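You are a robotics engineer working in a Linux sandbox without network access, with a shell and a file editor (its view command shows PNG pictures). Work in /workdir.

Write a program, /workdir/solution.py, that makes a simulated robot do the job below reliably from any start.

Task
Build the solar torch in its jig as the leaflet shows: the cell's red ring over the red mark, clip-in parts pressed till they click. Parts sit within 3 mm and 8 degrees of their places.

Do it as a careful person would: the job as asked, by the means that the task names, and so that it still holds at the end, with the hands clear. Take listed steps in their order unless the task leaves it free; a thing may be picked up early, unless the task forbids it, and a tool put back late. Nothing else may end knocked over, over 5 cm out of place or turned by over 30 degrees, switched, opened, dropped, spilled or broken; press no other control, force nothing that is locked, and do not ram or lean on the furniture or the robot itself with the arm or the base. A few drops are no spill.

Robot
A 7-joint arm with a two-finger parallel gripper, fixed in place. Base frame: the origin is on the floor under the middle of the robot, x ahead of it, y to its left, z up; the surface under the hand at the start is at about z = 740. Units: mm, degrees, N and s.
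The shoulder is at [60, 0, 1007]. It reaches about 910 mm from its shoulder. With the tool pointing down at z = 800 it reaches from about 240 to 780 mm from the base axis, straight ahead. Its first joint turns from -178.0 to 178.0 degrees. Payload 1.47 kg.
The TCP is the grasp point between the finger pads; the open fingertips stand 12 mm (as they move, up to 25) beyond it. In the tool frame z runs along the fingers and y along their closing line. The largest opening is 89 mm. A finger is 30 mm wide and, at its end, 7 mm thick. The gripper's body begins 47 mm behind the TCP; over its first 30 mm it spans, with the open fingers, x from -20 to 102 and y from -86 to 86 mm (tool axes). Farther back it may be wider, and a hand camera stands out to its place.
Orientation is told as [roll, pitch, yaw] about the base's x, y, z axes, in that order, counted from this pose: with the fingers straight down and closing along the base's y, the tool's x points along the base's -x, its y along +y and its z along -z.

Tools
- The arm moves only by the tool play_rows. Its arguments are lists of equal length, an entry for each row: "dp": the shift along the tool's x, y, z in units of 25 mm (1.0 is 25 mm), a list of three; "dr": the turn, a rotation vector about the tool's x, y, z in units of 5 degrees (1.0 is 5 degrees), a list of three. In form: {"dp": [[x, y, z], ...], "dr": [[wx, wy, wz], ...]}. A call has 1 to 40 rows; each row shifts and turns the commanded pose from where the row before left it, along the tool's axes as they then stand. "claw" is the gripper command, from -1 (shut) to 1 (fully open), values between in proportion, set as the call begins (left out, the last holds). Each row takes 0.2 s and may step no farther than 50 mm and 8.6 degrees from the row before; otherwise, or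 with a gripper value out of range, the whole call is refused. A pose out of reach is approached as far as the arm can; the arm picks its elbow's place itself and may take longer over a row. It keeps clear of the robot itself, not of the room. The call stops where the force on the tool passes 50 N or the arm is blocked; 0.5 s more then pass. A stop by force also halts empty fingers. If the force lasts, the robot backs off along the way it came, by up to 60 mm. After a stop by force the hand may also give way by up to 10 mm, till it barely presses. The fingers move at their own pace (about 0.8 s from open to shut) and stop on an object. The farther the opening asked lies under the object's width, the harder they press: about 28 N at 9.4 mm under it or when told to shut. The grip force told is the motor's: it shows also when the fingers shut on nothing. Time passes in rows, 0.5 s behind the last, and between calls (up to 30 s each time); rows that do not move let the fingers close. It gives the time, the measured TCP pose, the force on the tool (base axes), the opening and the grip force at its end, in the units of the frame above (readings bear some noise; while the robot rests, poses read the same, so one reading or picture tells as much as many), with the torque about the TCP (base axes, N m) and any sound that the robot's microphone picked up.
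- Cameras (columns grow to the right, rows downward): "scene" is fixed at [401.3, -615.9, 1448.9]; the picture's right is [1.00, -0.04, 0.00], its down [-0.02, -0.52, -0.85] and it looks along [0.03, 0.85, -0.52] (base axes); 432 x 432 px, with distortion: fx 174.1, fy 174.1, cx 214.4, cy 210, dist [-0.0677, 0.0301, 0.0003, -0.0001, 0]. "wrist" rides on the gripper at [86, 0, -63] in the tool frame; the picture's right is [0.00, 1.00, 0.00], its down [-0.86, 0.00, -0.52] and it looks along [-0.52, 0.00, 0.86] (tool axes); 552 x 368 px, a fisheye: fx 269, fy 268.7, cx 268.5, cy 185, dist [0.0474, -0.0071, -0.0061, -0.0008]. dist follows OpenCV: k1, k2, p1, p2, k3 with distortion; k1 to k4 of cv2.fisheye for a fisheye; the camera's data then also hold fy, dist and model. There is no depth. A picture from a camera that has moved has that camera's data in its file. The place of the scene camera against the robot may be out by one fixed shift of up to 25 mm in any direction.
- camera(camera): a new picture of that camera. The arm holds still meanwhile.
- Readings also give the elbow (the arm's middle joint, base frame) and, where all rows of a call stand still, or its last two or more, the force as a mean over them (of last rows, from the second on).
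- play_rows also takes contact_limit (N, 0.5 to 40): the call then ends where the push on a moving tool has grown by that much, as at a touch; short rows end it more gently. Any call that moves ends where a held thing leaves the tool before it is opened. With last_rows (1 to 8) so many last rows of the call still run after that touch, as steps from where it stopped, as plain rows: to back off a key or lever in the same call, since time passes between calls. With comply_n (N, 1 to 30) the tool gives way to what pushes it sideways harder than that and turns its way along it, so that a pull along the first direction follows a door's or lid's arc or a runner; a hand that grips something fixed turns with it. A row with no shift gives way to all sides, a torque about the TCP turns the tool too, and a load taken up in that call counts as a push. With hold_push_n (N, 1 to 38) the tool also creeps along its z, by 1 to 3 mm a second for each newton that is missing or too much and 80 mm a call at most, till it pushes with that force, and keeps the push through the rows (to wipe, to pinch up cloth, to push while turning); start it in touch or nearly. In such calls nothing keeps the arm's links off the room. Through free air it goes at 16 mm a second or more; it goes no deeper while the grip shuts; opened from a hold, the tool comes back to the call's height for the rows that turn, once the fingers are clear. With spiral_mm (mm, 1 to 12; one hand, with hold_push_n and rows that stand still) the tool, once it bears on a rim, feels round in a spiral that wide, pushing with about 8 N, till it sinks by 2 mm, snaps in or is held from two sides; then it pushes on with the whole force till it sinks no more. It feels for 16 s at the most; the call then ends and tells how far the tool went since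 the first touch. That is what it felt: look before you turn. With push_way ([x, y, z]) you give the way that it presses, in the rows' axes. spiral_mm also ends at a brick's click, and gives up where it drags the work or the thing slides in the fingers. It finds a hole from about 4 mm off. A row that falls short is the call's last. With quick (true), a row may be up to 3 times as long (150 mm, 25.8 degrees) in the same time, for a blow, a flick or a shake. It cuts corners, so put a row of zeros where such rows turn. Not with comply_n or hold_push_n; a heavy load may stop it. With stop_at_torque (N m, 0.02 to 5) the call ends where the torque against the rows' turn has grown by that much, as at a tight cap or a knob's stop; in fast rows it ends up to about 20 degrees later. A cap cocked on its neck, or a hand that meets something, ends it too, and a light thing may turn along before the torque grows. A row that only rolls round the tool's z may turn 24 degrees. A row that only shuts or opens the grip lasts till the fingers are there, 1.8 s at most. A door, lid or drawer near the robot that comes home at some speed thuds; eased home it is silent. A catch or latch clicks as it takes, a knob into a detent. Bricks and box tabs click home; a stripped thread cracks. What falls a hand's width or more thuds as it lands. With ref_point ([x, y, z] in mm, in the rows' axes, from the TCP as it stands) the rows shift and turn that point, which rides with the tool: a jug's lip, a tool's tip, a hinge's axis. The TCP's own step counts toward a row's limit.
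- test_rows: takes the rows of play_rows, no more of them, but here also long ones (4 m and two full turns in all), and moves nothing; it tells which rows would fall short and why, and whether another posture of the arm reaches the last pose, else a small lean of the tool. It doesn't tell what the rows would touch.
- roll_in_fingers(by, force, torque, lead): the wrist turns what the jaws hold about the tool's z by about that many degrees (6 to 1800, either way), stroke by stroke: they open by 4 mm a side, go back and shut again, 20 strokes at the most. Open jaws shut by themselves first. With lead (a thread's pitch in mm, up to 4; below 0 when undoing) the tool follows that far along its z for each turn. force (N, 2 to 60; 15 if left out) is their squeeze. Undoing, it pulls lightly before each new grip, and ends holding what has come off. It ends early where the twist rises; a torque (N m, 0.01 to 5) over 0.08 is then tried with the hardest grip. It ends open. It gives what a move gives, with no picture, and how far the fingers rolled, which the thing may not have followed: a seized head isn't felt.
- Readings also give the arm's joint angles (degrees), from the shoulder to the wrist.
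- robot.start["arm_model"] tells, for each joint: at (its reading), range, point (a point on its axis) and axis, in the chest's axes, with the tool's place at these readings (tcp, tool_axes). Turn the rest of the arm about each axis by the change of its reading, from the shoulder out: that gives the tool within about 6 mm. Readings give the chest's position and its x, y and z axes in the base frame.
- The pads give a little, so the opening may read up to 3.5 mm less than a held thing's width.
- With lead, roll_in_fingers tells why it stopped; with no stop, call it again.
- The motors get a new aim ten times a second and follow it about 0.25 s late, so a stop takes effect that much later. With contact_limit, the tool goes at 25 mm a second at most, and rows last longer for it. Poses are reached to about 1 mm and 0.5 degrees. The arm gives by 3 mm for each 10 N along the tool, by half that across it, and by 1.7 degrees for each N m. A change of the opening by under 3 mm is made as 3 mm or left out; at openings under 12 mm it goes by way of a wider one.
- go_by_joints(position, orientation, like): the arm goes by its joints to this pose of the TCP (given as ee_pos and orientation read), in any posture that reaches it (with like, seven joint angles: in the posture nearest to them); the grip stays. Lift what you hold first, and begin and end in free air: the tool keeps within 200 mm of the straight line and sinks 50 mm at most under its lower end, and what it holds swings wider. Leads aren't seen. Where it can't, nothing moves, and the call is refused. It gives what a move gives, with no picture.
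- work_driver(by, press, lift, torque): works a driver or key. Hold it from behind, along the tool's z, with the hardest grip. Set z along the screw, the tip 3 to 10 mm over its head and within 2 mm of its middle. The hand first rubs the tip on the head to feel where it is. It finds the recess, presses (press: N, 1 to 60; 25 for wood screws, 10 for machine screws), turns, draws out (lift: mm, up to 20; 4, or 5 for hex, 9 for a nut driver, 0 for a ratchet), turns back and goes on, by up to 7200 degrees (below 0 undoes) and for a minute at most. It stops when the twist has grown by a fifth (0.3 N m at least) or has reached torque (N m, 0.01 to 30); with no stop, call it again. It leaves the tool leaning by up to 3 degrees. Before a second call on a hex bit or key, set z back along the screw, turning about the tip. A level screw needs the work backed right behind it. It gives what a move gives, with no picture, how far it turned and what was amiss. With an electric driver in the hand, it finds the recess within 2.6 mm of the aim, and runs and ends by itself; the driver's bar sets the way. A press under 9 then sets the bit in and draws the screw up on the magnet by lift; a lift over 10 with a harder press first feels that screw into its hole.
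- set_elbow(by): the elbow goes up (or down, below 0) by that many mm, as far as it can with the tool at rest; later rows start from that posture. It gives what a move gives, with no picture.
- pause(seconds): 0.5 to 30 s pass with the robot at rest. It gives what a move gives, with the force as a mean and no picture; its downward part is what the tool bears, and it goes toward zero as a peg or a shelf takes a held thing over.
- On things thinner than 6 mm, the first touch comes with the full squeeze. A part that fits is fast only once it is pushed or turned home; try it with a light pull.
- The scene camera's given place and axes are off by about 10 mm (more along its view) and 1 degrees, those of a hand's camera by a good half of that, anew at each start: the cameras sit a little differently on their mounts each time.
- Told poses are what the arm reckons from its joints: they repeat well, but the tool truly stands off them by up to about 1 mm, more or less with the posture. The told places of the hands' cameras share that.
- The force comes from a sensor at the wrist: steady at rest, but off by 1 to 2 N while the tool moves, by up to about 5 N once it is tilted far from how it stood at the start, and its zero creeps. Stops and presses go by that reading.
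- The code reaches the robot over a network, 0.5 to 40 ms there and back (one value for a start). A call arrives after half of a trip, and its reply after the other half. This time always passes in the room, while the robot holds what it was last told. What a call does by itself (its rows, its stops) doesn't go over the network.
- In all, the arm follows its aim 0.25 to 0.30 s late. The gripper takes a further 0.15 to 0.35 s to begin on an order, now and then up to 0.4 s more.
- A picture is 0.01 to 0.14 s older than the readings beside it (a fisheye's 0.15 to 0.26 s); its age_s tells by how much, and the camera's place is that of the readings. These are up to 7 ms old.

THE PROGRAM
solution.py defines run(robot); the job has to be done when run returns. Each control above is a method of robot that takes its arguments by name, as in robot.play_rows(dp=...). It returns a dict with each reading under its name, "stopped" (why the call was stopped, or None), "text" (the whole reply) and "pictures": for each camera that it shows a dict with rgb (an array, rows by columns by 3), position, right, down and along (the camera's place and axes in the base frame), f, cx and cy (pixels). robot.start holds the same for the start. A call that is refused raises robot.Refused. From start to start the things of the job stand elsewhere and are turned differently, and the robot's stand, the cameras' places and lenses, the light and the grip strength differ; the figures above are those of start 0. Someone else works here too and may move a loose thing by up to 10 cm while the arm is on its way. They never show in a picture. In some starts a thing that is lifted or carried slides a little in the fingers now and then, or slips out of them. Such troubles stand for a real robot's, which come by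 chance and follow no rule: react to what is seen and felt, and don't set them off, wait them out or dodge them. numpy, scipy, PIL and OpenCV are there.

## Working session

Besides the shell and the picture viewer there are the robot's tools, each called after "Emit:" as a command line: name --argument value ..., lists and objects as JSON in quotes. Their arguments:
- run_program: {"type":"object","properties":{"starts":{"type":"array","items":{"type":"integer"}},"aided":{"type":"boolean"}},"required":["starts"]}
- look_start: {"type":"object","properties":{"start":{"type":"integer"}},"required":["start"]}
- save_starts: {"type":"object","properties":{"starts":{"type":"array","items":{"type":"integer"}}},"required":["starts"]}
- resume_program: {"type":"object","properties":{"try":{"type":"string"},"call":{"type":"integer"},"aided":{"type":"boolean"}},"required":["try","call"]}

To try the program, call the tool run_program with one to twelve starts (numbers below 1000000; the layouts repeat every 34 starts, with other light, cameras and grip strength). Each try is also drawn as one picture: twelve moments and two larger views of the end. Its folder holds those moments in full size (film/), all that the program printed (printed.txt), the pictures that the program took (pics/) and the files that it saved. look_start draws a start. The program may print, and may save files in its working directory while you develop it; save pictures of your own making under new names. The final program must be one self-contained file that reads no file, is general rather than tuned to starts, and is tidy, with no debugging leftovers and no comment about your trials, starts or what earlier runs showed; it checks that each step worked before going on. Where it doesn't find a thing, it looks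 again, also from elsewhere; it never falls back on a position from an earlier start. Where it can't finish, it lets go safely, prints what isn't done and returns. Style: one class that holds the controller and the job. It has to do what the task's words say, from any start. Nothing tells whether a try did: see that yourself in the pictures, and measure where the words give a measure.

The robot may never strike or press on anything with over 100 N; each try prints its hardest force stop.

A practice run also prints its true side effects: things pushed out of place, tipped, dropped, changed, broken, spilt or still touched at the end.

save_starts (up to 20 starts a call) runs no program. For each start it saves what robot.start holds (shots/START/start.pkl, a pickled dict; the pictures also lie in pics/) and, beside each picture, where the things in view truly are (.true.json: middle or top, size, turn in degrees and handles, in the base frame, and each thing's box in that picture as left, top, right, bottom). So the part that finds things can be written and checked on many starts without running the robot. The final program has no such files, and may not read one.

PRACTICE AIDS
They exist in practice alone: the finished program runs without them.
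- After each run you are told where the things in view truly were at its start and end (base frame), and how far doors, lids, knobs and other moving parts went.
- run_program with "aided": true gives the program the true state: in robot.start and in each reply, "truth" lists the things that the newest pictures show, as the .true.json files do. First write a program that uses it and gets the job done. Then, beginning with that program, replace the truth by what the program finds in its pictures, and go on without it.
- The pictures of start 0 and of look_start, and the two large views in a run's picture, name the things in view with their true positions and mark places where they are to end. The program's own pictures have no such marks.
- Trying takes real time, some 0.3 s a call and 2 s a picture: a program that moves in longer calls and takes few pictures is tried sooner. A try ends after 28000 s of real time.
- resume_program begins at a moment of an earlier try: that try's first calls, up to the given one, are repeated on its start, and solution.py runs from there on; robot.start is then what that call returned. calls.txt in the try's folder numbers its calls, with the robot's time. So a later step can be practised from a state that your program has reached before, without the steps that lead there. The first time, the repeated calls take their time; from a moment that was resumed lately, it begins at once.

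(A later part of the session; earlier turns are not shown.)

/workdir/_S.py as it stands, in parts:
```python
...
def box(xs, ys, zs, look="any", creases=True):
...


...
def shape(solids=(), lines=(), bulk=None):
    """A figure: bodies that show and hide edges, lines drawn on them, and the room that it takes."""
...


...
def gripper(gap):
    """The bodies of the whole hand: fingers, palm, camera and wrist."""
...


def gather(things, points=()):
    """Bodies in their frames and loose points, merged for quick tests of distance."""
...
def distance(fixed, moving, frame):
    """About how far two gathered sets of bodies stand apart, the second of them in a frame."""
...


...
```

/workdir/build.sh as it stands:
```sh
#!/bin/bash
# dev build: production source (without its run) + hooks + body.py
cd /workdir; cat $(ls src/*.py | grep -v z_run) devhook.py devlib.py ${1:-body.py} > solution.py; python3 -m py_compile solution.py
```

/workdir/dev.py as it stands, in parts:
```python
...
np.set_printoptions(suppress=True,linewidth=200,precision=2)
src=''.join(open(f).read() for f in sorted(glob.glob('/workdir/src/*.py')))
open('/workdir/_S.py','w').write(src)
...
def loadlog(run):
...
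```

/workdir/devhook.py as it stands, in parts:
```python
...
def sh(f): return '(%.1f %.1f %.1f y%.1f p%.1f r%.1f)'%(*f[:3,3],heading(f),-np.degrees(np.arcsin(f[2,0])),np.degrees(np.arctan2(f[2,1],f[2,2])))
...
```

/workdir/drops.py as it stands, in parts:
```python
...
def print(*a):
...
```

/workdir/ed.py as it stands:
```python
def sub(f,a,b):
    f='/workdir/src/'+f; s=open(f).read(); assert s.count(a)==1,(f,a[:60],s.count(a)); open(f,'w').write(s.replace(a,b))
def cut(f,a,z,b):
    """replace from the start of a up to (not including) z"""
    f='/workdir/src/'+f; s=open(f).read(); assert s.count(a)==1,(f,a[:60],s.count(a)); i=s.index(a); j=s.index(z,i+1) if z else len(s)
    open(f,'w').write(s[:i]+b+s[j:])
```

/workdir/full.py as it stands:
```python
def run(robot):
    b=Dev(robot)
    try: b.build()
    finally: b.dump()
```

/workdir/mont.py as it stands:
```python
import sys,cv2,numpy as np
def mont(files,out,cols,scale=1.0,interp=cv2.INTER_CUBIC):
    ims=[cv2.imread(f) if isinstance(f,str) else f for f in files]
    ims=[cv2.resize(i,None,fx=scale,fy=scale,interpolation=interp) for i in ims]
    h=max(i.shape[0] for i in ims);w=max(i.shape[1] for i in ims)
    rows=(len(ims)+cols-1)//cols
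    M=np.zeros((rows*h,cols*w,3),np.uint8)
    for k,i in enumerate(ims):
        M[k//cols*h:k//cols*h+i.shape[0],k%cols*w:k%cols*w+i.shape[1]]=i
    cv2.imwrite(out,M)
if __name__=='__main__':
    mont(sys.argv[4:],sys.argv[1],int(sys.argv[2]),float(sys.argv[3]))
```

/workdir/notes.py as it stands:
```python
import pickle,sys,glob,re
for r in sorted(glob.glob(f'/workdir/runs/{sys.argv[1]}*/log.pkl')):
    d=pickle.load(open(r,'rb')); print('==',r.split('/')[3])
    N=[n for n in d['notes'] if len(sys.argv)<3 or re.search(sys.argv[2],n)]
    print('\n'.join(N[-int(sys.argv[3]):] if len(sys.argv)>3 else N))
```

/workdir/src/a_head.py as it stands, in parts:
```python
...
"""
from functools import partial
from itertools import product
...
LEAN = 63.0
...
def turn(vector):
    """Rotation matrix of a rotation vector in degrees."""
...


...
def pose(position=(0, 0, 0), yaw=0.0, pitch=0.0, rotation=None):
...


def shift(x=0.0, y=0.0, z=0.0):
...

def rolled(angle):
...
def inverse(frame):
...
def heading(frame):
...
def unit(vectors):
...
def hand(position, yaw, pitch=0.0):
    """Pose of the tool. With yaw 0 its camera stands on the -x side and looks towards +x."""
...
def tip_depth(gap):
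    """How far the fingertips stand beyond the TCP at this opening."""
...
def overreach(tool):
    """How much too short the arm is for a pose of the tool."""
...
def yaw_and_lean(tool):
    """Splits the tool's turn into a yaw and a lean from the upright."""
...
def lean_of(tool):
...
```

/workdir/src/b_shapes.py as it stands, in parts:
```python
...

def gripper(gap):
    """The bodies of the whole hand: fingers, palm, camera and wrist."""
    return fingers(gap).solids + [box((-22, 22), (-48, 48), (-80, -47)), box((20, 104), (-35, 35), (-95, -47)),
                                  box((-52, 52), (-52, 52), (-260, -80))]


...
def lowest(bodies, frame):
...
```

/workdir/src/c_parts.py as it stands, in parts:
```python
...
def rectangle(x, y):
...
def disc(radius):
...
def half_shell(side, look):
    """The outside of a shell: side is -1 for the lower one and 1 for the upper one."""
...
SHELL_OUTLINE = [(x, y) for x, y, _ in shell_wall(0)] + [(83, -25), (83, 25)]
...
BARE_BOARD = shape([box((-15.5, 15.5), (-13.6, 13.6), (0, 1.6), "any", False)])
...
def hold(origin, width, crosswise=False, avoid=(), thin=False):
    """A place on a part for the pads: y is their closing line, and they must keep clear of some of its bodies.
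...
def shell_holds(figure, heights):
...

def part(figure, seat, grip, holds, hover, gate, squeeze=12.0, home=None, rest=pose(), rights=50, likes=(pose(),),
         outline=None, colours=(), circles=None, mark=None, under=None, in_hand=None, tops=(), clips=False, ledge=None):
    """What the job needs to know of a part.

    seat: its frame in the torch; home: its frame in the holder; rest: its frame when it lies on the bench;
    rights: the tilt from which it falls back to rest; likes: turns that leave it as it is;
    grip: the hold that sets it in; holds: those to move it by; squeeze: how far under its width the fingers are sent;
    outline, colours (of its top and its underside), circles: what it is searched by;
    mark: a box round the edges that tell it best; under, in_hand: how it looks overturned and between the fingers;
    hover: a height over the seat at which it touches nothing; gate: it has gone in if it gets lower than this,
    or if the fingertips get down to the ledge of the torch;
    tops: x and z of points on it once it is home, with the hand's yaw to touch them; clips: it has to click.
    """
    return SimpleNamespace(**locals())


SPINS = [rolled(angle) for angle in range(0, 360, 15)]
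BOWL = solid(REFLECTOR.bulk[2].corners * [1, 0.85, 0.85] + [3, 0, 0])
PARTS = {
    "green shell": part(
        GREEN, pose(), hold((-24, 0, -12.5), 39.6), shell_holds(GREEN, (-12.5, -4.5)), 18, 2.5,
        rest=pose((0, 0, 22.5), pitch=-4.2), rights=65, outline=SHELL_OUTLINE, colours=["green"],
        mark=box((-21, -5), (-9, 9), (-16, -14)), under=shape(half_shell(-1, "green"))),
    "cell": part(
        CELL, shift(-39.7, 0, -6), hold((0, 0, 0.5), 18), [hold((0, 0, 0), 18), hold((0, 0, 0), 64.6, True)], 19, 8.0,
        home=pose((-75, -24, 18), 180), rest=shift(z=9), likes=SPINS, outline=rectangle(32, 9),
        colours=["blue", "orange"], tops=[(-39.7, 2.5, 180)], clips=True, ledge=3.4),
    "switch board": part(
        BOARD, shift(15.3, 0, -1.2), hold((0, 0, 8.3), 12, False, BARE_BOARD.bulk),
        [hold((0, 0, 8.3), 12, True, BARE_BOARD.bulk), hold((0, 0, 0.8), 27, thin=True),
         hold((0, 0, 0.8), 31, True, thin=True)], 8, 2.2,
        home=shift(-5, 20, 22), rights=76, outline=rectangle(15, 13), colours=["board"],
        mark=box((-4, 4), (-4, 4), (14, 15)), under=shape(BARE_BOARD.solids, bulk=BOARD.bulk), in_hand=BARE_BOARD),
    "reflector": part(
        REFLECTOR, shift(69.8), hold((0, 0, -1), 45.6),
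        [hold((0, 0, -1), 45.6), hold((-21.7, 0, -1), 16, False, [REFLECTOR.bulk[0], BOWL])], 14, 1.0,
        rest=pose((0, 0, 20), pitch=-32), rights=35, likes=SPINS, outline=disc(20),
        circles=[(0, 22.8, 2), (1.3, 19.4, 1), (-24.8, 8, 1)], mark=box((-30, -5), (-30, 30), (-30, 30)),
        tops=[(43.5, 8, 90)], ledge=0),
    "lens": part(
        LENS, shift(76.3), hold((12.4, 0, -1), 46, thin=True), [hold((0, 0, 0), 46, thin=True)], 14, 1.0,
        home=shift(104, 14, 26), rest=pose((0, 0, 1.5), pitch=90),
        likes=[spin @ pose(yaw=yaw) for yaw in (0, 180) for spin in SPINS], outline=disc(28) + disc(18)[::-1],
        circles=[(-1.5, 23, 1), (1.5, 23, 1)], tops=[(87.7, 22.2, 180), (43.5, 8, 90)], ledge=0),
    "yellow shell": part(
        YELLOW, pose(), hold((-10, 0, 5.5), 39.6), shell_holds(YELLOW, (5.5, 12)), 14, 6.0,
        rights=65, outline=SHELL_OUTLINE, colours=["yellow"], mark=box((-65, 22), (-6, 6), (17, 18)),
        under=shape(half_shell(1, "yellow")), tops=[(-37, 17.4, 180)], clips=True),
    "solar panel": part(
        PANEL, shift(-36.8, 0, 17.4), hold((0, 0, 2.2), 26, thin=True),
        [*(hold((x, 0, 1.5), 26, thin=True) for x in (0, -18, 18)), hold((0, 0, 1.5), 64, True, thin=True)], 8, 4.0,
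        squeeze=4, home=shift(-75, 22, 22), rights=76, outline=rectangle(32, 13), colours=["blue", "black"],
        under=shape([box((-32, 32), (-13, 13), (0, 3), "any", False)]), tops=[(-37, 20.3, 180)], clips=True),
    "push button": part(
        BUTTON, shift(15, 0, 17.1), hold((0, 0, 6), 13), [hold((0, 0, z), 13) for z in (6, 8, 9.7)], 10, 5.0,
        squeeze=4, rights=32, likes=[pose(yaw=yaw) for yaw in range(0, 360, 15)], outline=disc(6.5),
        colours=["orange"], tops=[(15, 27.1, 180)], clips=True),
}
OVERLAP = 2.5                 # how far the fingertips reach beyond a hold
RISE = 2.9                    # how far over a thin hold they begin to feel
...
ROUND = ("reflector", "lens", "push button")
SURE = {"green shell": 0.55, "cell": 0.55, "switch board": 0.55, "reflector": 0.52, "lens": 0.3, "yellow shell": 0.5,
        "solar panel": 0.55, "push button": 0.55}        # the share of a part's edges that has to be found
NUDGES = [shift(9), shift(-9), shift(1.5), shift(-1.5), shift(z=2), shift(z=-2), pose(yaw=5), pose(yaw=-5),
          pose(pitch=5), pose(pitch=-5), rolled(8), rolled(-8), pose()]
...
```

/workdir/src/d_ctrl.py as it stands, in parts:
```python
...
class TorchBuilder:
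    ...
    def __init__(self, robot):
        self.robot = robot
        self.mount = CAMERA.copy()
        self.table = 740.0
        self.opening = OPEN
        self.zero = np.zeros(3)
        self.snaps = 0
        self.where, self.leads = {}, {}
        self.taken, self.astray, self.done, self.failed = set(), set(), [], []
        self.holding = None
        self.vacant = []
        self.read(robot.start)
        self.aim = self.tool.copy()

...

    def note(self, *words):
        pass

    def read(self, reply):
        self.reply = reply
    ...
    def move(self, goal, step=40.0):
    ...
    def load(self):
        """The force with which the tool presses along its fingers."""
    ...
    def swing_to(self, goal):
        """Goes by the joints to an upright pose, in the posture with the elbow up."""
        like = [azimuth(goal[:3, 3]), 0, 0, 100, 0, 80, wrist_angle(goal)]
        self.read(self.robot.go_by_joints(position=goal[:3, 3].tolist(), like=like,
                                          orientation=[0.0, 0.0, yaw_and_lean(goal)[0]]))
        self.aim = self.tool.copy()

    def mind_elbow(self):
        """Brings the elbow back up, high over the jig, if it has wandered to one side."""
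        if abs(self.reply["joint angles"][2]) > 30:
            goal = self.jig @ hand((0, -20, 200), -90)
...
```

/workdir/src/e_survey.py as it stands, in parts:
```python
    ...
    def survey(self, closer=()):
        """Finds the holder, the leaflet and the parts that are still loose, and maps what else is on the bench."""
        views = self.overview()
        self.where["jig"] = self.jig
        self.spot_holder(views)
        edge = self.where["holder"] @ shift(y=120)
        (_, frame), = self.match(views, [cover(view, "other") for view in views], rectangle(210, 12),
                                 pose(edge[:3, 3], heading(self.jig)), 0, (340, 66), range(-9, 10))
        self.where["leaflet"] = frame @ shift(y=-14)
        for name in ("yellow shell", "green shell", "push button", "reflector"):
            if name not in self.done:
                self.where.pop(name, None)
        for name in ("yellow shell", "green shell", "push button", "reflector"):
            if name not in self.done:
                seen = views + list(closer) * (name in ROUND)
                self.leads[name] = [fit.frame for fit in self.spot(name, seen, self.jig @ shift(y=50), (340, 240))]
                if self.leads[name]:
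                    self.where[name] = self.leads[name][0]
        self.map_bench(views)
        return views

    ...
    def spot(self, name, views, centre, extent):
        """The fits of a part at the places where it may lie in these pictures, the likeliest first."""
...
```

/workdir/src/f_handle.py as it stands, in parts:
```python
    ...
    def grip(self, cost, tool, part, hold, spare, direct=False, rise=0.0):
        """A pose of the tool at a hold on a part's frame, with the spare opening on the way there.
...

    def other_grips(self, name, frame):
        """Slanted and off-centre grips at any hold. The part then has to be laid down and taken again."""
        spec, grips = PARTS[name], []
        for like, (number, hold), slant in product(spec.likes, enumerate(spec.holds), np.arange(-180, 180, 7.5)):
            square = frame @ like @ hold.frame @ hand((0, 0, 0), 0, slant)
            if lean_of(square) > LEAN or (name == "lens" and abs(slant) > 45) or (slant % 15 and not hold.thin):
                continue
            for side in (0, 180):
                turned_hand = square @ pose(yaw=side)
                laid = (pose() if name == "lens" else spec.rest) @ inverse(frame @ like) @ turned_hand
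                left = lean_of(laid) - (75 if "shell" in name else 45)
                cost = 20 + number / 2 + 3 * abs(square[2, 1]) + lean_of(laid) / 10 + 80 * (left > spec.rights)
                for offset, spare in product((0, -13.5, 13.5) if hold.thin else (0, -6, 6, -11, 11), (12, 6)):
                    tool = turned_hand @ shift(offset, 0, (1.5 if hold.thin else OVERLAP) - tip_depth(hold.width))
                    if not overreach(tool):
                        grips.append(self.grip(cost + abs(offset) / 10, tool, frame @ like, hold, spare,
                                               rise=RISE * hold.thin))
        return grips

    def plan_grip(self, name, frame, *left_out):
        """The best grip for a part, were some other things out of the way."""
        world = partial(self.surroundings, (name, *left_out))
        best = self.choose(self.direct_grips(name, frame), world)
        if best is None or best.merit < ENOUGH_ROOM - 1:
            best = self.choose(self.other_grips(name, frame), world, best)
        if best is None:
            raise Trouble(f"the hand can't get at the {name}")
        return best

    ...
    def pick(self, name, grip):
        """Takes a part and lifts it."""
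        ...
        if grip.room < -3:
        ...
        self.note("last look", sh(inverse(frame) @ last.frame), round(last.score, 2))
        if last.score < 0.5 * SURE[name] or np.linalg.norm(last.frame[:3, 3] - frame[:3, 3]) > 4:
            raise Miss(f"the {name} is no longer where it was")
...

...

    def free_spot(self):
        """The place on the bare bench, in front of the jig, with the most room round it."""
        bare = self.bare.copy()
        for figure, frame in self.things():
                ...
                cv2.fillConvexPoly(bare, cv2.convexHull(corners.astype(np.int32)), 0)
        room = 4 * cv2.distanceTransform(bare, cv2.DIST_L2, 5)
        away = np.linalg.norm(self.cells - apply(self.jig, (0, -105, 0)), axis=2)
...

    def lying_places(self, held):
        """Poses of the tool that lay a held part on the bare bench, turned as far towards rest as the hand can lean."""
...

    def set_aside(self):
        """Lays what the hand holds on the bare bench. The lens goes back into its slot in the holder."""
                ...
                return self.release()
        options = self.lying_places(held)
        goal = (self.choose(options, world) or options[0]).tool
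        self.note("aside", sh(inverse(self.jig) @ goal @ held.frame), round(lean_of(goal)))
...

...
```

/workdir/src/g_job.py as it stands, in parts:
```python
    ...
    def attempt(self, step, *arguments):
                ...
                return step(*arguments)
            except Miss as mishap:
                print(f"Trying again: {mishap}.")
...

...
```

```bash
cd /workdir && python3 notes.py 030_start22 "reflector|aside|!!" | cut -c1-150; python3 notes.py 029_start9 "reflector|aside|!!" | cut -c1-150; cat > t17.py <<'E'
from dev import *
exec(open('devlib.py').read())
r=glob.glob('runs/049_start90')[0]; b,vs=loadlog(r); d=pickle.load(open(r+'/log.pkl','rb'))
b.reachable=lambda g:True
f=b.jig@pose((17,-110,1.4),0,89.6); b.where['reflector']=f
G=b.other_grips('reflector',f); seen=set()
world=partial(b.surroundings,('reflector',))
for g in sorted(G,key=lambda g:g.cost):
    rel=inverse(g.part)@g.tool; key=(g.hold.width,round(np.degrees(np.arcsin(-rel[2,0]))),tuple(rel[:3,3].round()))
    if key in seen or g.opening-g.hold.width<10: continue
    seen.add(key); W=world([(g.hold.avoid,g.part)])
    room=min(distance(W,gather([(gripper(x),pose())]),g.tool) for x in (g.opening,g.hold.width))
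    H=SimpleNamespace(name='reflector',hold=g.hold,width=g.hold.width,frame=inverse(g.tool)@g.part)
    o=min(b.lying_places(H),key=lambda o:o.cost)
    print(round(g.cost,1),round(room,1),g.hold.width,sh(rel),round(lean_of(g.tool)),'->',round(o.cost,1),sh(inverse(b.jig)@o.tool@H.frame),round(lean_of(o.tool)))
    if len(seen)>24: break
E
python3 t17.py
```

```text
== 030_start22
31 looked reflector 0.82 (-0.1 0.1 -0.0 y-0.1 p-0.2 r0.6)
40 away reflector 1.4 (False, 16.0, 28.0, (-165.1816696725489, array([ 17.  , -34.45,   0.  ])))
170 looked reflector 0.89 (-12.2 1.1 -3.5 y-4.1 p-32.7 r-0.1)
171 grip reflector 8.6 (True, 45.6, 57.6, (-94.634177778584, array([-32.21,   2.61,   0.  ])))
198 top reflector -0.4 -0.4 1
202 seated reflector (0.2 0.0 -0.2 y-0.0 p0.2 r-0.0) 0.79
== 029_start9
31 looked reflector 0.79 (-0.3 0.8 0.5 y-0.2 p0.7 r0.6)
40 away reflector 1.4 (False, 16.0, 28.0, (-139.43469855047002, array([ 30.59, -15.73,   0.  ])))
168 looked reflector 0.88 (-12.5 -2.3 -3.7 y-6.9 p-32.6 r-0.0)
169 grip reflector 8.9 (True, 45.6, 57.6, (-96.088512662951, array([-32.44,   3.46,   0.  ])))
201 top reflector -0.7 -0.7 1
205 seated reflector (0.3 -0.1 -0.1 y0.1 p-0.3 r0.0) 0.8Traceback (most recent call last):
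  File "/workdir/t17.py", line 15, in <module>
    print(round(g.cost,1),round(room,1),g.hold.width,sh(rel),round(lean_of(g.tool)),'->',round(o.cost,1),sh(inverse(b.jig)@o.tool@H.frame),round(lean_of(o.tool)))
                                                     ^^
NameError: name 'sh' is not defined
```

```bash
cd /workdir && sed -i "s/^exec(open('devlib.py').read())/exec([l for l in open('devhook.py').read().split('\\\\n')+open('devlib.py').read().split('\\\\n') if l.startswith('def sh')][0])/" t17.py && python3 t17.py
```

```text
28.2 -10.0 45.6 (-10.4 0.0 17.1 y180.0 p30.0 r-180.0) 60 -> 10.2 (-72.0 -128.0 25.8 y-0.0 p-0.0 r-0.0) 30
28.3 -26.7 45.6 (-10.4 -0.0 17.1 y0.0 p-30.0 r180.0) 60 -> 3.2 (-72.0 -128.0 23.0 y180.0 p-32.0 r-0.0) 62
28.7 -2.5 16 (-33.0 0.0 18.6 y180.0 p30.0 r-180.0) 60 -> 10.2 (-72.0 -128.0 25.8 y-0.0 p-0.0 r-0.0) 30
28.8 -23.0 16 (-33.0 0.0 18.6 y0.0 p-30.0 r180.0) 60 -> 5.5 (-72.0 -128.0 29.8 y180.0 p-32.0 r0.0) 62
28.8 -7.8 45.6 (-15.6 0.0 14.1 y180.0 p30.0 r-180.0) 60 -> 10.2 (-72.0 -128.0 25.8 y-0.0 p-0.0 r-0.0) 30
28.8 -9.9 45.6 (-5.2 0.0 20.1 y180.0 p30.0 r-180.0) 60 -> 9.5 (-72.0 -128.0 33.3 y-0.0 p-15.0 r-0.0) 45
28.9 -27.2 45.6 (-15.6 0.0 14.1 y0.0 p-30.0 r180.0) 60 -> 3.4 (-72.0 -128.0 23.6 y180.0 p-32.0 r0.0) 62
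28.9 -27.6 45.6 (-5.2 0.0 20.1 y0.0 p-30.0 r180.0) 60 -> 3.2 (-72.0 -128.0 23.0 y180.0 p-32.0 r0.0) 62
29.2 -10.0 45.6 (-14.8 0.0 13.8 y180.0 p45.0 r-180.0) 45 -> 14.6 (-72.0 -128.0 37.5 y-0.0 p-0.0 r-0.0) 45
29.2 -22.6 45.6 (-14.8 -0.0 13.8 y0.0 p-45.0 r180.0) 45 -> 7.4 (-72.0 -128.0 25.4 y180.0 p-15.0 r-0.0) 60
29.3 -0.4 16 (-38.2 0.0 15.6 y180.0 p30.0 r-180.0) 60 -> 10.2 (-72.0 -128.0 25.8 y-0.0 p-0.0 r-0.0) 30
29.3 -3.5 45.6 (-20.0 0.0 11.6 y180.0 p30.0 r-180.0) 60 -> 10.2 (-72.0 -128.0 25.8 y-0.0 p-0.0 r-0.0) 30
29.3 -3.7 16 (-27.8 0.0 21.6 y180.0 p30.0 r-180.0) 60 -> 10.2 (-72.0 -128.0 25.8 y-0.0 p-0.0 r-0.0) 30
29.3 -10.0 45.6 (-0.9 0.0 22.6 y180.0 p30.0 r-180.0) 60 -> 8.4 (-72.0 -128.0 29.7 y-0.0 p-15.0 r-0.0) 45
29.3 -24.9 45.6 (-20.0 0.0 11.6 y0.0 p-30.0 r180.0) 60 -> 4.9 (-72.0 -128.0 28.0 y180.0 p-32.0 r-0.0) 62
29.4 -23.0 16 (-38.2 -0.0 15.6 y0.0 p-30.0 r180.0) 60 -> 7.2 (-72.0 -128.0 26.2 y180.0 p-15.0 r0.0) 45
29.4 -30.6 45.6 (-0.9 0.0 22.6 y0.0 p-30.0 r180.0) 60 -> 3.2 (-72.0 -128.0 23.0 y180.0 p-32.0 r0.0) 62
29.4 -24.0 16 (-27.8 0.0 21.6 y0.0 p-30.0 r180.0) 60 -> 3.7 (-72.0 -128.0 24.5 y180.0 p-32.0 r0.0) 62
29.7 -0.3 16 (-37.7 0.0 15.0 y180.0 p45.0 r-180.0) 45 -> 14.2 (-72.0 -128.0 36.3 y-0.0 p-0.0 r-0.0) 45
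29.7 -23.7 16 (-37.7 -0.0 15.0 y0.0 p-45.0 r180.0) 45 -> 7.4 (-72.0 -128.0 25.4 y180.0 p-15.0 r-0.0) 60
29.8 -6.9 45.6 (-19.0 0.0 9.5 y180.0 p45.0 r-180.0) 45 -> 16.0 (-72.0 -128.0 41.8 y-0.0 p-0.0 r-0.0) 45
29.8 -9.8 45.6 (-10.5 0.0 18.0 y180.0 p45.0 r-180.0) 45 -> 13.2 (-72.0 -128.0 33.3 y-0.0 p-0.0 r-0.0) 45
29.8 1.5 16 (-42.5 0.0 13.1 y180.0 p30.0 r-180.0) 60 -> 10.2 (-72.0 -128.0 25.8 y-0.0 p-0.0 r-0.0) 30
29.8 -3.7 16 (-23.5 0.0 24.1 y180.0 p30.0 r-180.0) 60 -> 9.8 (-72.0 -128.0 34.1 y-0.0 p-15.0 r-0.0) 45
29.8 -23.9 16 (-42.5 -0.0 13.1 y0.0 p-30.0 r180.0) 60 -> 8.4 (-72.0 -128.0 29.7 y180.0 p-15.0 r-0.0) 45
```

```bash
cd /workdir && python3 - <<'E'
from ed import *
cut('f_handle.py','    def other_grips(self','    def plan_grip(','''    def other_grips(self, name, frame):
        """Slanted and off-centre grips at any hold. The part then has to be laid down and taken again."""
        spec, grips = PARTS[name], []
        for (number, hold), slant, side, offset in product(enumerate(spec.holds), np.arange(-180, 180, 7.5), (0, 180),
                                                           (0, -6, 6, -11, 11, -13.5, 13.5)):
            if (abs(offset) in (6, 11) if hold.thin else abs(offset) > 11 or slant % 15) or (
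                    name == "lens" and abs(slant) > 45):
                continue
            depth = (1.5 if hold.thin else OVERLAP) - tip_depth(hold.width)
            grasp = hold.frame @ hand((0, 0, 0), 0, slant) @ pose(yaw=side) @ shift(offset, 0, depth)
            parts = [frame @ like for like in spec.likes]
            parts = [part for part in parts if lean_of(part @ grasp) <= LEAN and not overreach(part @ grasp)]
            if not parts:
                continue
            laying = abs(slant) / 10 if name == "lens" else min(cost for cost, _ in layings(spec, inverse(grasp), hold))
            for part, spare in product(parts, (12, 6)):
                cost = 20 + number / 2 + laying + abs(offset) / 10 + 3 * abs((part @ grasp)[2, 1])
                grips.append(self.grip(cost, part @ grasp, part, hold, spare, rise=RISE * hold.thin))
        return grips

''')
cut('f_handle.py','    def lying_places(self','    def set_aside(','')
sub('f_handle.py','''        options = self.lying_places(held)
''','''        spot = self.free_spot()
        options = [self.grip(cost + number // 2, pose(spot, heading(self.jig) + yaw) @ tool, pose(), held.hold, 9)
                   for cost, tool in layings(spec, held.frame, held.hold)
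                   for number, yaw in enumerate((0, 180, 45, 135, 225, 315))]
''')
sub('c_parts.py','''def part(figure, seat''','''def layings(spec, held, hold):
    """Poses of the tool that lay a held part on the origin, turned more or less far towards rest, with their costs."""
    at_rest, bodies = spec.rest @ inverse(held), gripper(hold.width)
    for left in sorted({max(0, lean_of(at_rest) - limit) for limit in (75, 60, 52, 45, 38, 30, 0)}):
        tool = pose(rotation=turn(-unit(yaw_and_lean(at_rest)[1]) * left)) @ at_rest
        bottom, (x, y, _) = lowest(spec.figure.bulk, tool @ held), (tool @ held)[:3, 3]
        fall = max(0, bottom - lowest(bodies[:6], tool), bottom - lowest(bodies[6:], tool) + 8)
        cost = fall / 1.5 + (left / 4 if left <= spec.rights + 3 else 80 + lean_of(tool))
        yield cost, shift(-x, -y, 3 + fall - bottom) @ tool


def part(figure, seat''')
sub('b_shapes.py','def gripper(gap):','@lru_cache(maxsize=None)\ndef gripper(gap):')
sub('a_head.py','from functools import partial','from functools import lru_cache, partial')
E
cat > t17.py <<'E'
from dev import *
import time
exec([l for l in open('devhook.py').read().split('\n')+open('devlib.py').read().split('\n') if l.startswith('def sh')][0])
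r=glob.glob('runs/049_start90')[0]; b,vs=loadlog(r); d=pickle.load(open(r+'/log.pkl','rb'))
b.reachable=lambda g:True; b.failed=[]
for name,f in (('reflector',pose((17,-110,1.4),0,89.6)),('reflector',pose((42.9,62.3,5.3),-115,80.2)),('green shell',pose((0,-115,0))@rolled(180)),('yellow shell',pose((0,-115,22.5),0,-4)@rolled(180)),('solar panel',pose((0,-115,3))@rolled(180)),('switch board',pose((0,-115,11),0,40)@rolled(180)),('push button',pose((0,-115,6.5),0,90)),('push button',pose((0,-115,10),0,180)),('lens',pose((0,-115,1.5),0,90)),('cell',pose((0,-115,32.3),0,90))):
    b.where.pop('reflector',None); f=b.jig@f; b.astray={name}; t=time.time()
    g=b.plan_grip(name,f); rel=inverse(g.part)@g.tool
    c,o=min(layings(PARTS[name],inverse(rel),g.hold),key=lambda o:o[0])
    print(name,round(g.cost,1),round(g.room,1),g.hold.width,sh(rel),round(lean_of(g.tool)),'->',round(c,1),sh(o@inverse(rel)),round(lean_of(o)),'fall',round(lowest(PARTS[name].figure.bulk,o@inverse(rel))-3,1),round(time.time()-t,1),'s')
E
python3 t17.py
```

```text
reflector 30.2 2.5 16 (-40.7 0.0 15.5 y0.0 p-75.0 r180.0) 15 -> 8.0 (0.0 0.0 25.8 y0.0 p-0.0 r-0.0) 75 fall -0.0 4.6 s
reflector 30.4 2.5 16 (-40.7 -0.0 15.5 y0.0 p-75.0 r180.0) 8 -> 8.0 (0.0 0.0 25.8 y-0.0 p-0.0 r-0.0) 75 fall -0.0 2.6 s
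green shell 36.2 2.5 39.6 (-77.7 0.0 -28.5 y-0.0 p60.0 r-0.0) 60 -> 12.3 (0.0 0.0 79.7 y-0.0 p45.0 r0.0) 75 fall 0.0 0.7 s
yellow shell 37.5 2.5 39.6 (-41.0 -0.0 -14.0 y-0.0 p45.0 r-0.0) 49 -> 15.0 (0.0 0.0 74.9 y-0.0 p60.0 r0.0) 75 fall 0.0 0.6 s
solar panel 40.2 2.3 26 (-21.6 -0.0 -28.3 y180.0 p-37.5 r0.0) 38 -> 16.9 (0.0 0.0 32.6 y-0.0 p67.5 r-0.0) 75 fall -0.0 0.9 s
switch board 34.6 2.5 27 (-24.5 0.0 -7.5 y180.0 p-75.0 r0.0) 35 -> 12.9 (0.0 0.0 16.4 y0.0 p45.0 r-0.0) 60 fall 2.5 0.3 s
push button 28.9 2.5 13 (-22.6 0.0 17.0 y63.5 p-90.0 r116.7) 0 -> 7.5 (0.0 0.0 5.5 y0.0 p30.0 r0.0) 60 fall 0.0 2.9 s
push button 100.0 1.5 13 (0.0 0.0 -16.6 y-0.0 p0.0 r-0.0) 0 -> 80.0 (0.0 0.0 13.0 y180.0 p0.0 r180.0) 0 fall -0.0 31.8 s
lens 26.4 2.4 46 (-25.5 -0.0 12.2 y180.0 p30.0 r180.0) 60 -> 0.0 (0.0 0.0 4.5 y-110.3 p90.0 r10.3) 60 fall 0.0 4.9 s
cell 21.7 2.5 18 (-16.6 -0.0 16.5 y0.0 p-60.0 r180.0) 30 -> 0.0 (0.0 0.0 12.1 y-0.0 p-0.0 r-0.0) 60 fall 0.0 0.4 s
```

```bash
cd /workdir && python3 - <<'E'
from ed import *
sub('c_parts.py','''        cost = fall / 1.5 + (left / 4 if left <= spec.rights + 3 else 80 + lean_of(tool))
''','''        cost = fall / 1.5 + max(0, lean_of(tool) - 45) / 5 + 12 * left / spec.rights + 80 * (left > spec.rights + 3)
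''')
E
python3 t17.py; ./build.sh full.py
```

```text
reflector 39.2 2.5 16 (-40.7 0.0 15.5 y0.0 p-75.0 r180.0) 15 -> 17.0 (0.0 0.0 25.8 y0.0 p-0.0 r-0.0) 75 fall -0.0 10.7 s
reflector 39.4 2.5 16 (-40.7 -0.0 15.5 y0.0 p-75.0 r180.0) 8 -> 17.0 (0.0 0.0 25.8 y-0.0 p-0.0 r-0.0) 75 fall -0.0 5.6 s
green shell 37.7 2.5 39.6 (-45.7 -0.0 -28.5 y-0.0 p60.0 r-0.0) 60 -> 14.9 (0.0 0.0 87.6 y-0.0 p60.0 r0.0) 60 fall 0.0 0.6 s
yellow shell 37.9 2.5 39.6 (-14.3 -0.0 -10.5 y180.0 p60.0 r-0.0) 56 -> 15.2 (0.0 0.0 81.2 y-0.0 p-68.0 r-0.0) 52 fall 1.9 0.5 s
solar panel 36.0 2.4 26 (-31.6 -0.0 -24.8 y-0.0 p60.0 r-0.0) 60 -> 11.8 (0.0 0.0 33.9 y-0.0 p75.0 r0.0) 45 fall -0.0 0.8 s
switch board 31.3 2.5 27 (-24.5 0.0 -7.5 y180.0 p-75.0 r0.0) 35 -> 9.5 (0.0 0.0 16.4 y0.0 p60.0 r-0.0) 45 fall 0.0 0.3 s
push button 35.6 2.5 13 (-22.6 0.0 17.0 y63.5 p-90.0 r116.7) 0 -> 14.3 (0.0 0.0 5.5 y0.0 p30.0 r0.0) 60 fall 0.0 6.2 s
push button 149.1 1.5 13 (-11.0 -0.0 -16.6 y180.0 p-0.0 r0.0) 0 -> 128.0 (0.0 0.0 13.3 y-180.0 p60.0 r180.0) 60 fall -0.0 37.4 s
lens 26.4 2.4 46 (-25.5 -0.0 12.2 y180.0 p30.0 r180.0) 60 -> 3.0 (0.0 0.0 4.5 y-110.3 p90.0 r10.3) 60 fall 0.0 5.1 s
cell 22.2 2.5 18 (-11.8 -0.0 20.3 y0.0 p-45.0 r180.0) 45 -> 0.0 (0.0 0.0 12.1 y-0.0 p0.0 r-0.0) 45 fall 0.0 0.4 s
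```

Emit:
run_program --starts '[124,111]' --aided true

```text
start 124: the program ran to its end; ended at 688 s after 366 calls; force stops 0; side effects: none; picture: runs/050_start124/film.png
truly, at the start (base frame, mm): green torch shell middle [607.0, 341.0, 751.0], turned 14.0 degrees; switch board middle [756.0, 133.0, 769.0], turned -88.0 degrees; reflector cup middle [671.0, 84.0, 757.0], turned 154.0 degrees; torch lens middle [751.0, 24.0, 766.0], turned -88.0 degrees; torch cell middle [710.0, 202.0, 758.0], turned 92.0 degrees; yellow torch shell middle [584.0, -44.0, 753.0], turned 1.0 degrees; narrow solar panel middle [756.0, 203.0, 764.0], turned -88.0 degrees; blue terminal block middle [602.0, -179.0, 755.0], turned -90.0 degrees; yellow fuse middle [602.0, -229.0, 755.0], turned -90.0 degrees; relay middle [657.0, -179.0, 761.0], turned -90.0 degrees; green terminal block middle [602.0, -279.0, 755.0], turned 90.0 degrees; grey terminal block middle [657.0, -229.0, 755.0], turned -90.0 degrees; relay middle [657.0, -279.0, 761.0], turned 90.0 degrees; component holder middle [657.0, -229.0, 746.0], turned -90.0 degrees; capacitor middle [712.0, -179.0, 765.0], turned -90.0 degrees; capacitor middle [712.0, -229.0, 765.0], turned 90.0 degrees
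truly, at the end (base frame, mm): green torch shell middle [608.0, 127.0, 768.0], turned -90.0 degrees; yellow torch shell middle [608.0, 127.0, 793.0], turned -90.0 degrees; narrow solar panel middle [608.0, 164.0, 799.0], turned -90.0 degrees; push button middle [608.0, 113.0, 802.0], turned -167.0 degrees; torch parts holder middle [736.0, 128.0, 759.0], turned -88.0 degrees; torch leaflet middle [943.0, 64.0, 873.0], turned -90.0 degrees; relay middle [657.0, -179.0, 761.0], turned -90.0 degrees; mirror disc middle [572.0, 436.0, 748.0], turned -90.0 degrees; capacitor middle [712.0, -179.0, 765.0], turned -90.0 degrees; light bar middle [667.0, 455.0, 769.0], turned -90.0 degrees; thumb bolt middle [773.0, 452.0, 814.0], turned -90.0 degrees; light bar middle [667.0, 497.0, 769.0], turned -90.0 degrees; component holder middle [657.0, -229.0, 746.0], turned -90.0 degrees; capacitor middle [712.0, -229.0, 765.0], turned 90.0 degrees; lantern globe middle [572.0, 518.0, 777.0], turned -90.0 degrees; thumb bolt middle [773.0, 504.0, 814.0], turned -90.0 degrees
The torch is built.

start 111: the program ran to its end; ended at 687 s after 358 calls; force stops 0; side effects: none; picture: runs/050_start111/film.png
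truly, at the start (base frame, mm): green torch shell middle [628.0, 264.0, 751.0], turned 5.0 degrees; reflector cup middle [604.0, 28.0, 760.0], turned -180.0 degrees; torch cell middle [638.0, 146.0, 758.0], turned 96.0 degrees; yellow torch shell middle [544.0, -119.0, 753.0], turned -17.0 degrees; narrow solar panel middle [684.0, 151.0, 764.0], turned -84.0 degrees; lantern globe middle [522.0, 468.0, 777.0], turned -90.0 degrees; mirror disc middle [522.0, 386.0, 748.0], turned -90.0 degrees
truly, at the end (base frame, mm): green torch shell middle [558.0, 77.0, 768.0], turned -90.0 degrees; yellow torch shell middle [558.0, 77.0, 793.0], turned -90.0 degrees; narrow solar panel middle [558.0, 114.0, 799.0], turned -90.0 degrees; push button middle [558.0, 63.0, 802.0], turned -169.0 degrees; torch parts holder middle [670.0, 74.0, 759.0], turned -84.0 degrees; torch leaflet middle [866.0, 69.0, 873.0], turned -93.0 degrees; blue terminal block middle [552.0, -229.0, 755.0], turned -90.0 degrees; relay middle [607.0, -229.0, 761.0], turned -90.0 degrees; mirror disc middle [522.0, 386.0, 748.0], turned -90.0 degrees; capacitor middle [662.0, -229.0, 765.0], turned -90.0 degrees; light bar middle [617.0, 405.0, 769.0], turned -90.0 degrees; thumb bolt middle [723.0, 402.0, 814.0], turned -90.0 degrees; grey terminal block middle [607.0, -279.0, 755.0], turned -90.0 degrees; component holder middle [607.0, -279.0, 746.0], turned -90.0 degrees; light bar middle [617.0, 447.0, 769.0], turned -90.0 degrees; capacitor middle [662.0, -279.0, 765.0], turned 90.0 degrees
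The torch is built.
```

```bash
cd /workdir && python3 notes.py 050 "reflector|aside|!!" | cut -c1-150
```

```text
== 050_start111
31 looked reflector 0.83 (49.4 43.3 8.2 y-89.3 p72.1 r0.0)
46 grip reflector 2.5 40.2 False 16 28 (-40.7 0.0 15.5 y0.0 p-75.0 r180.0) 16
58 aside (0.0 -112.0 25.8 y-0.0 p-0.1 r0.0) 75
165 looked reflector 0.86 (-11.4 -109.4 20.2 y2.2 p-32.6 r0.0)
171 looked reflector 0.87 (-11.5 -109.5 20.0 y2.2 p-32.5 r0.0)
172 grip reflector 2.5 1.3 True 45.6 57.6 (0.0 0.0 19.9 y-0.0 p0.0 r180.0) 32
188 held reflector -0.3 1.6 0.86
204 top reflector -0.2 -0.2 0
208 seated reflector (-0.4 -0.2 -0.1 y0.2 p0.0 r0.0) 0.84
== 050_start124
33 looked reflector 0.85 (42.4 62.8 5.4 y-115.8 p80.8 r0.0)
52 grip reflector 2.5 39.4 False 16 28 (-40.7 0.0 15.5 y0.0 p-75.0 r180.0) 8
67 aside (0.0 -112.0 25.8 y0.0 p0.0 r0.0) 75
185 looked reflector 0.86 (-11.9 -113.4 20.0 y-3.0 p-32.8 r0.0)
191 looked reflector 0.87 (-11.8 -113.5 20.2 y-2.9 p-32.9 r0.0)
192 grip reflector 2.5 1.4 True 45.6 57.6 (0.0 0.0 19.9 y-0.0 p-0.0 r180.0) 33
204 held reflector 0.0 0.9 0.88
219 top reflector -0.9 -0.9 0
223 seated reflector (-0.4 -0.0 -0.1 y0.0 p0.1 r-0.0) 0.76
```

View /workdir/runs/050_start124/film.png

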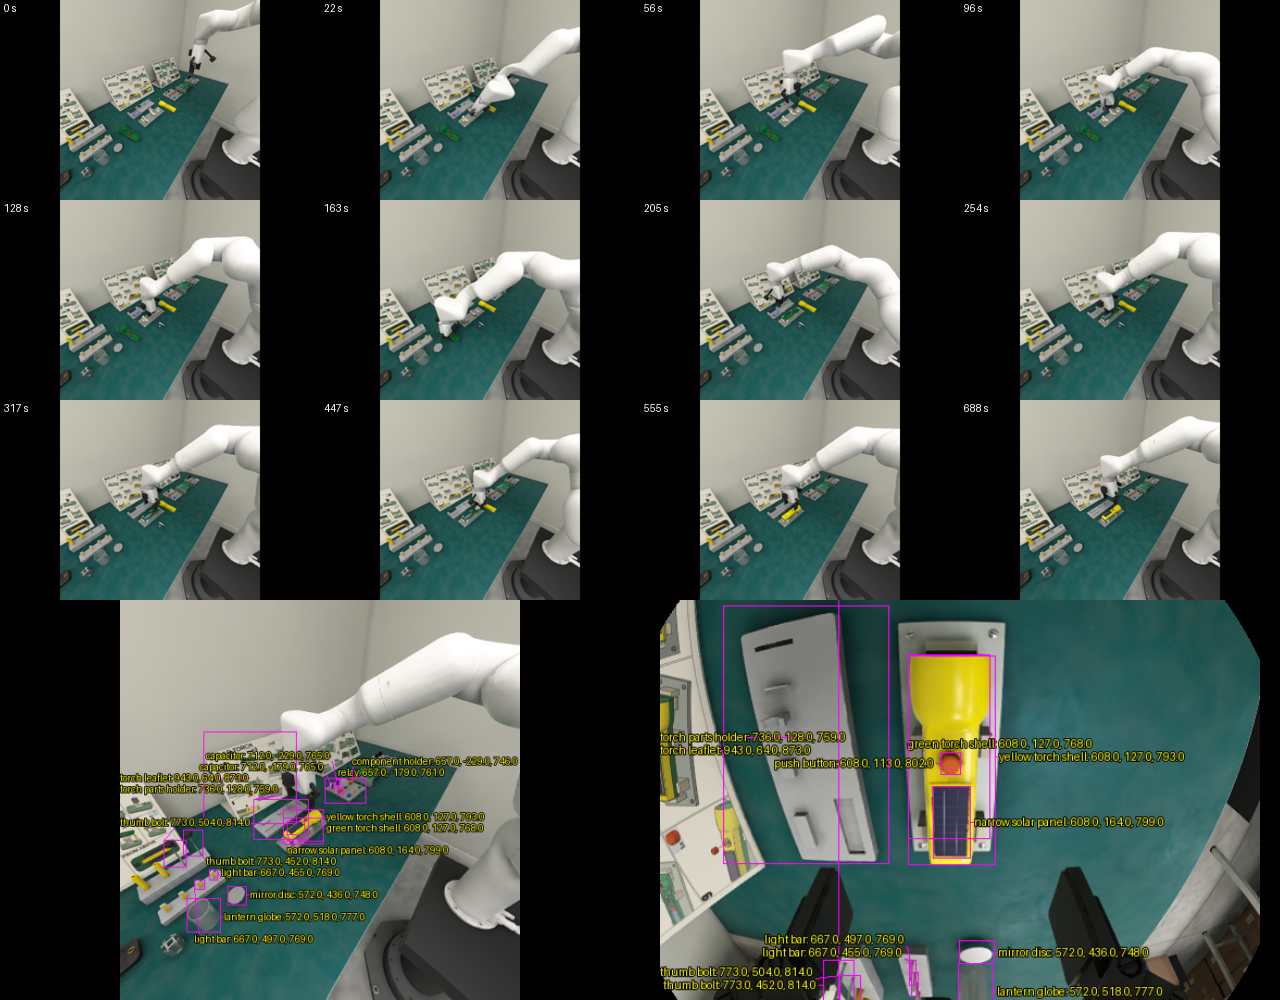

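```bash
cd /workdir && python3 - <<'E'
from ed import *
import re
f='/workdir/src/c_parts.py'; s=open(f).read()
s=re.sub(r'(?<![\w.])hold\(', 'new_hold(', s); s=re.sub(r'(?<![\w.])part\(', 'new_part(', s); open(f,'w').write(s)
cut('c_parts.py','def new_part(','    """What the job','''def new_part(figure, seat, grip, holds, hover, gate, squeeze=12.0, home=None, rest=pose(), rights=50, likes=(pose(),),
             outline=None, colours=(), circles=None, mark=None, under=None, in_hand=None, tops=(), clips=False,
             ledge=None, sure=0.55):
''')
sub('c_parts.py','''    mark: a box round the edges that tell it best; under, in_hand: how it looks overturned and between the fingers;
''','''    mark: a box round the edges that tell it best; under, in_hand: how it looks overturned and between the fingers;
    sure: the share of its edges that has to be found;
''')
cut('c_parts.py','PARTS = {','OVERLAP =','''PARTS = {
    "green shell": new_part(
        GREEN, seat=pose(), grip=new_hold((-24, 0, -12.5), 39.6), holds=shell_holds(GREEN, (-12.5, -4.5)),
        hover=18, gate=2.5, rest=pose((0, 0, 22.5), pitch=-4.2), rights=65, outline=SHELL_OUTLINE, colours=["green"],
        mark=box((-21, -5), (-9, 9), (-16, -14)), under=shape(half_shell(-1, "green"))),
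    "cell": new_part(
        CELL, seat=shift(-39.7, 0, -6), grip=new_hold((0, 0, 0.5), 18),
        holds=[new_hold((0, 0, 0), 18), new_hold((0, 0, 0), 64.6, True)],
        hover=19, gate=8.0, home=pose((-75, -24, 18), 180), rest=shift(z=9), likes=SPINS, outline=rectangle(32, 9),
        colours=["blue", "orange"], tops=[(-39.7, 2.5, 180)], clips=True, ledge=3.4),
    "switch board": new_part(
        BOARD, seat=shift(15.3, 0, -1.2), grip=new_hold((0, 0, 8.3), 12, False, BARE_BOARD.bulk),
        holds=[new_hold((0, 0, 8.3), 12, True, BARE_BOARD.bulk), new_hold((0, 0, 0.8), 27, thin=True),
               new_hold((0, 0, 0.8), 31, True, thin=True)],
        hover=8, gate=2.2, home=shift(-5, 20, 22), rights=76, outline=rectangle(15, 13), colours=["board"],
        mark=box((-4, 4), (-4, 4), (14, 15)), under=shape(BARE_BOARD.solids, bulk=BOARD.bulk), in_hand=BARE_BOARD),
    "reflector": new_part(
        REFLECTOR, seat=shift(69.8), grip=new_hold((0, 0, -1), 45.6),
        holds=[new_hold((0, 0, -1), 45.6), new_hold((-21.7, 0, -1), 16, False, [REFLECTOR.bulk[0], BOWL])],
        hover=14, gate=1.0, rest=pose((0, 0, 20), pitch=-32), rights=35, likes=SPINS, outline=disc(20),
        circles=[(0, 22.8, 2), (1.3, 19.4, 1), (-24.8, 8, 1)], mark=box((-30, -5), (-30, 30), (-30, 30)),
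        tops=[(43.5, 8, 90)], ledge=0, sure=0.52),
    "lens": new_part(
        LENS, seat=shift(76.3), grip=new_hold((12.4, 0, -1), 46, thin=True), holds=[new_hold((0, 0, 0), 46, thin=True)],
        hover=14, gate=1.0, home=shift(104, 14, 26), rest=pose((0, 0, 1.5), pitch=90),
        likes=[spin @ pose(yaw=yaw) for yaw in (0, 180) for spin in SPINS], outline=disc(28) + disc(18)[::-1],
        circles=[(-1.5, 23, 1), (1.5, 23, 1)], tops=[(87.7, 22.2, 180), (43.5, 8, 90)], ledge=0, sure=0.3),
    "yellow shell": new_part(
        YELLOW, seat=pose(), grip=new_hold((-10, 0, 5.5), 39.6), holds=shell_holds(YELLOW, (5.5, 12)),
        hover=14, gate=6.0, rights=65, outline=SHELL_OUTLINE, colours=["yellow"], mark=box((-65, 22), (-6, 6), (17, 18)),
        under=shape(half_shell(1, "yellow")), tops=[(-37, 17.4, 180)], clips=True, sure=0.5),
    "solar panel": new_part(
        PANEL, seat=shift(-36.8, 0, 17.4), grip=new_hold((0, 0, 2.2), 26, thin=True),
        holds=[*(new_hold((x, 0, 1.5), 26, thin=True) for x in (0, -18, 18)), new_hold((0, 0, 1.5), 64, True, thin=True)],
        hover=8, gate=4.0, squeeze=4, home=shift(-75, 22, 22), rights=76, outline=rectangle(32, 13),
        colours=["blue", "black"], under=shape([box((-32, 32), (-13, 13), (0, 3), "any", False)]),
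        tops=[(-37, 20.3, 180)], clips=True),
    "push button": new_part(
        BUTTON, seat=shift(15, 0, 17.1), grip=new_hold((0, 0, 6), 13),
        holds=[new_hold((0, 0, z), 13) for z in (6, 8, 9.7)],
        hover=10, gate=5.0, squeeze=4, rights=32, likes=[pose(yaw=yaw) for yaw in range(0, 360, 15)], outline=disc(6.5),
        colours=["orange"], tops=[(15, 27.1, 180)], clips=True),
}
''')
cut('c_parts.py','SURE = {','NUDGES =','')
for f in ('e_survey.py','f_handle.py'):
    p='/workdir/src/'+f; s=open(p).read().replace('SURE[name]','PARTS[name].sure'); open(p,'w').write(s)
sub('d_ctrl.py','self.where, self.leads = {}, {}','self.where = {}')
sub('e_survey.py','''                self.leads[name] = [fit.frame for fit in self.spot(name, seen, self.jig @ shift(y=50), (340, 240))]
                if self.leads[name]:
                    self.where[name] = self.leads[name][0]
''','''                for fit in self.spot(name, seen, self.jig @ shift(y=50), (340, 240))[:1]:
                    self.where[name] = fit.frame
''')
sub('e_survey.py','''        for name in ("yellow shell", "green shell", "push button", "reflector"):
            if name not in self.done:
                self.where.pop(name, None)
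        for name in ("yellow shell", "green shell", "push button", "reflector"):
            if name not in self.done:
                seen = views + list(closer) * (name in ROUND)
                for fit in self.spot(name, seen, self.jig @ shift(y=50), (340, 240))[:1]:
                    self.where[name] = fit.frame
''','''        loose = [name for name in ("yellow shell", "green shell", "push button", "reflector") if name not in self.done]
        self.where = {name: frame for name, frame in self.where.items() if name not in loose}
        for name in loose:
            fits = self.spot(name, views + list(closer) * (name in ROUND), self.jig @ shift(y=50), (340, 240))
            if fits:
                self.where[name] = fits[0].frame
''')
sub('d_ctrl.py','''        self.read(self.robot.go_by_joints(position=goal[:3, 3].tolist(), like=like,
                                          orientation=[0.0, 0.0, yaw_and_lean(goal)[0]]))
        self.aim = self.tool.copy()
''','''        try:
            self.read(self.robot.go_by_joints(position=goal[:3, 3].tolist(), like=like,
                                              orientation=[0.0, 0.0, yaw_and_lean(goal)[0]]))
            self.aim = self.tool.copy()
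        except self.robot.Refused:
            self.move(goal)
''')
sub('g_job.py','            except Miss as mishap:','            except (Miss, self.robot.Refused) as mishap:')
sub('f_handle.py','''    def free_spot(self):
        """The place on the bare bench, in front of the jig, with the most room round it."""
''','''    def free_spot(self, length):
        """The place on the bare bench, in front of the jig, with the most room round a part of this length."""
''')
sub('f_handle.py','''        room = 4 * cv2.distanceTransform(bare, cv2.DIST_L2, 5)''','''        bare = cv2.erode(bare, np.ones((1, max(1, int(length - 40) // 4))))
        room = 4 * cv2.distanceTransform(bare, cv2.DIST_L2, 5)''')
sub('f_handle.py','spot = self.free_spot()','spot = self.free_spot(np.ptp(spec.outline, axis=0)[0])')
E
cat > mkfinal.py <<'E'
import glob,re
s=''.join(open(f).read() for f in sorted(glob.glob('/workdir/src/*.py')))
s=s.replace('    def note(self, *words):\n        pass\n\n','')
s=re.sub(r'(?m)^ +self\.note\(.*\n','',s)
open('/workdir/final.py','w').write(s)
for k,l in enumerate(s.split('\n')):
    if len(l)>120: print(k+1,len(l),l.strip()[:70])
E
python3 mkfinal.py; python3 -m pyflakes final.py 2>&1 | head; python3 -m pycodestyle --max-line-length=120 final.py 2>&1 | head -3
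```

```text
694 121 hover=14, gate=6.0, rights=65, outline=SHELL_OUTLINE, colours=["yellow
698 122 holds=[*(new_hold((x, 0, 1.5), 26, thin=True) for x in (0, -18, 18)), 
937 125 return [t.gauge @ m @ inverse(t.gauge) @ start for t, m, start in zip(
998 123 return [(score, centre @ pose((2.0 * column - extent[0], 2.0 * row - e
1163 122 return search_circles(views, fields, spec.circles, scatter(corners, bl
1218 121 fit.score *= np.interp(foot[2] - self.table - self.support(foot), (-10
1324 121 return gather([bench, *((figure.bulk, frame) for figure, frame in self
1379 121 square = part @ hold.frame @ hand((slide, 0, high + tip_depth(hold.wid
1602 125 fit = self.fit([view], [self.target(PARTS[shell].figure, self.torch, (
1659 123 self.where[held.name] = pose((*below[:2], self.table), heading(self.to
python3.13: No module named pyflakes
python3.13: No module named pycodestyle
```

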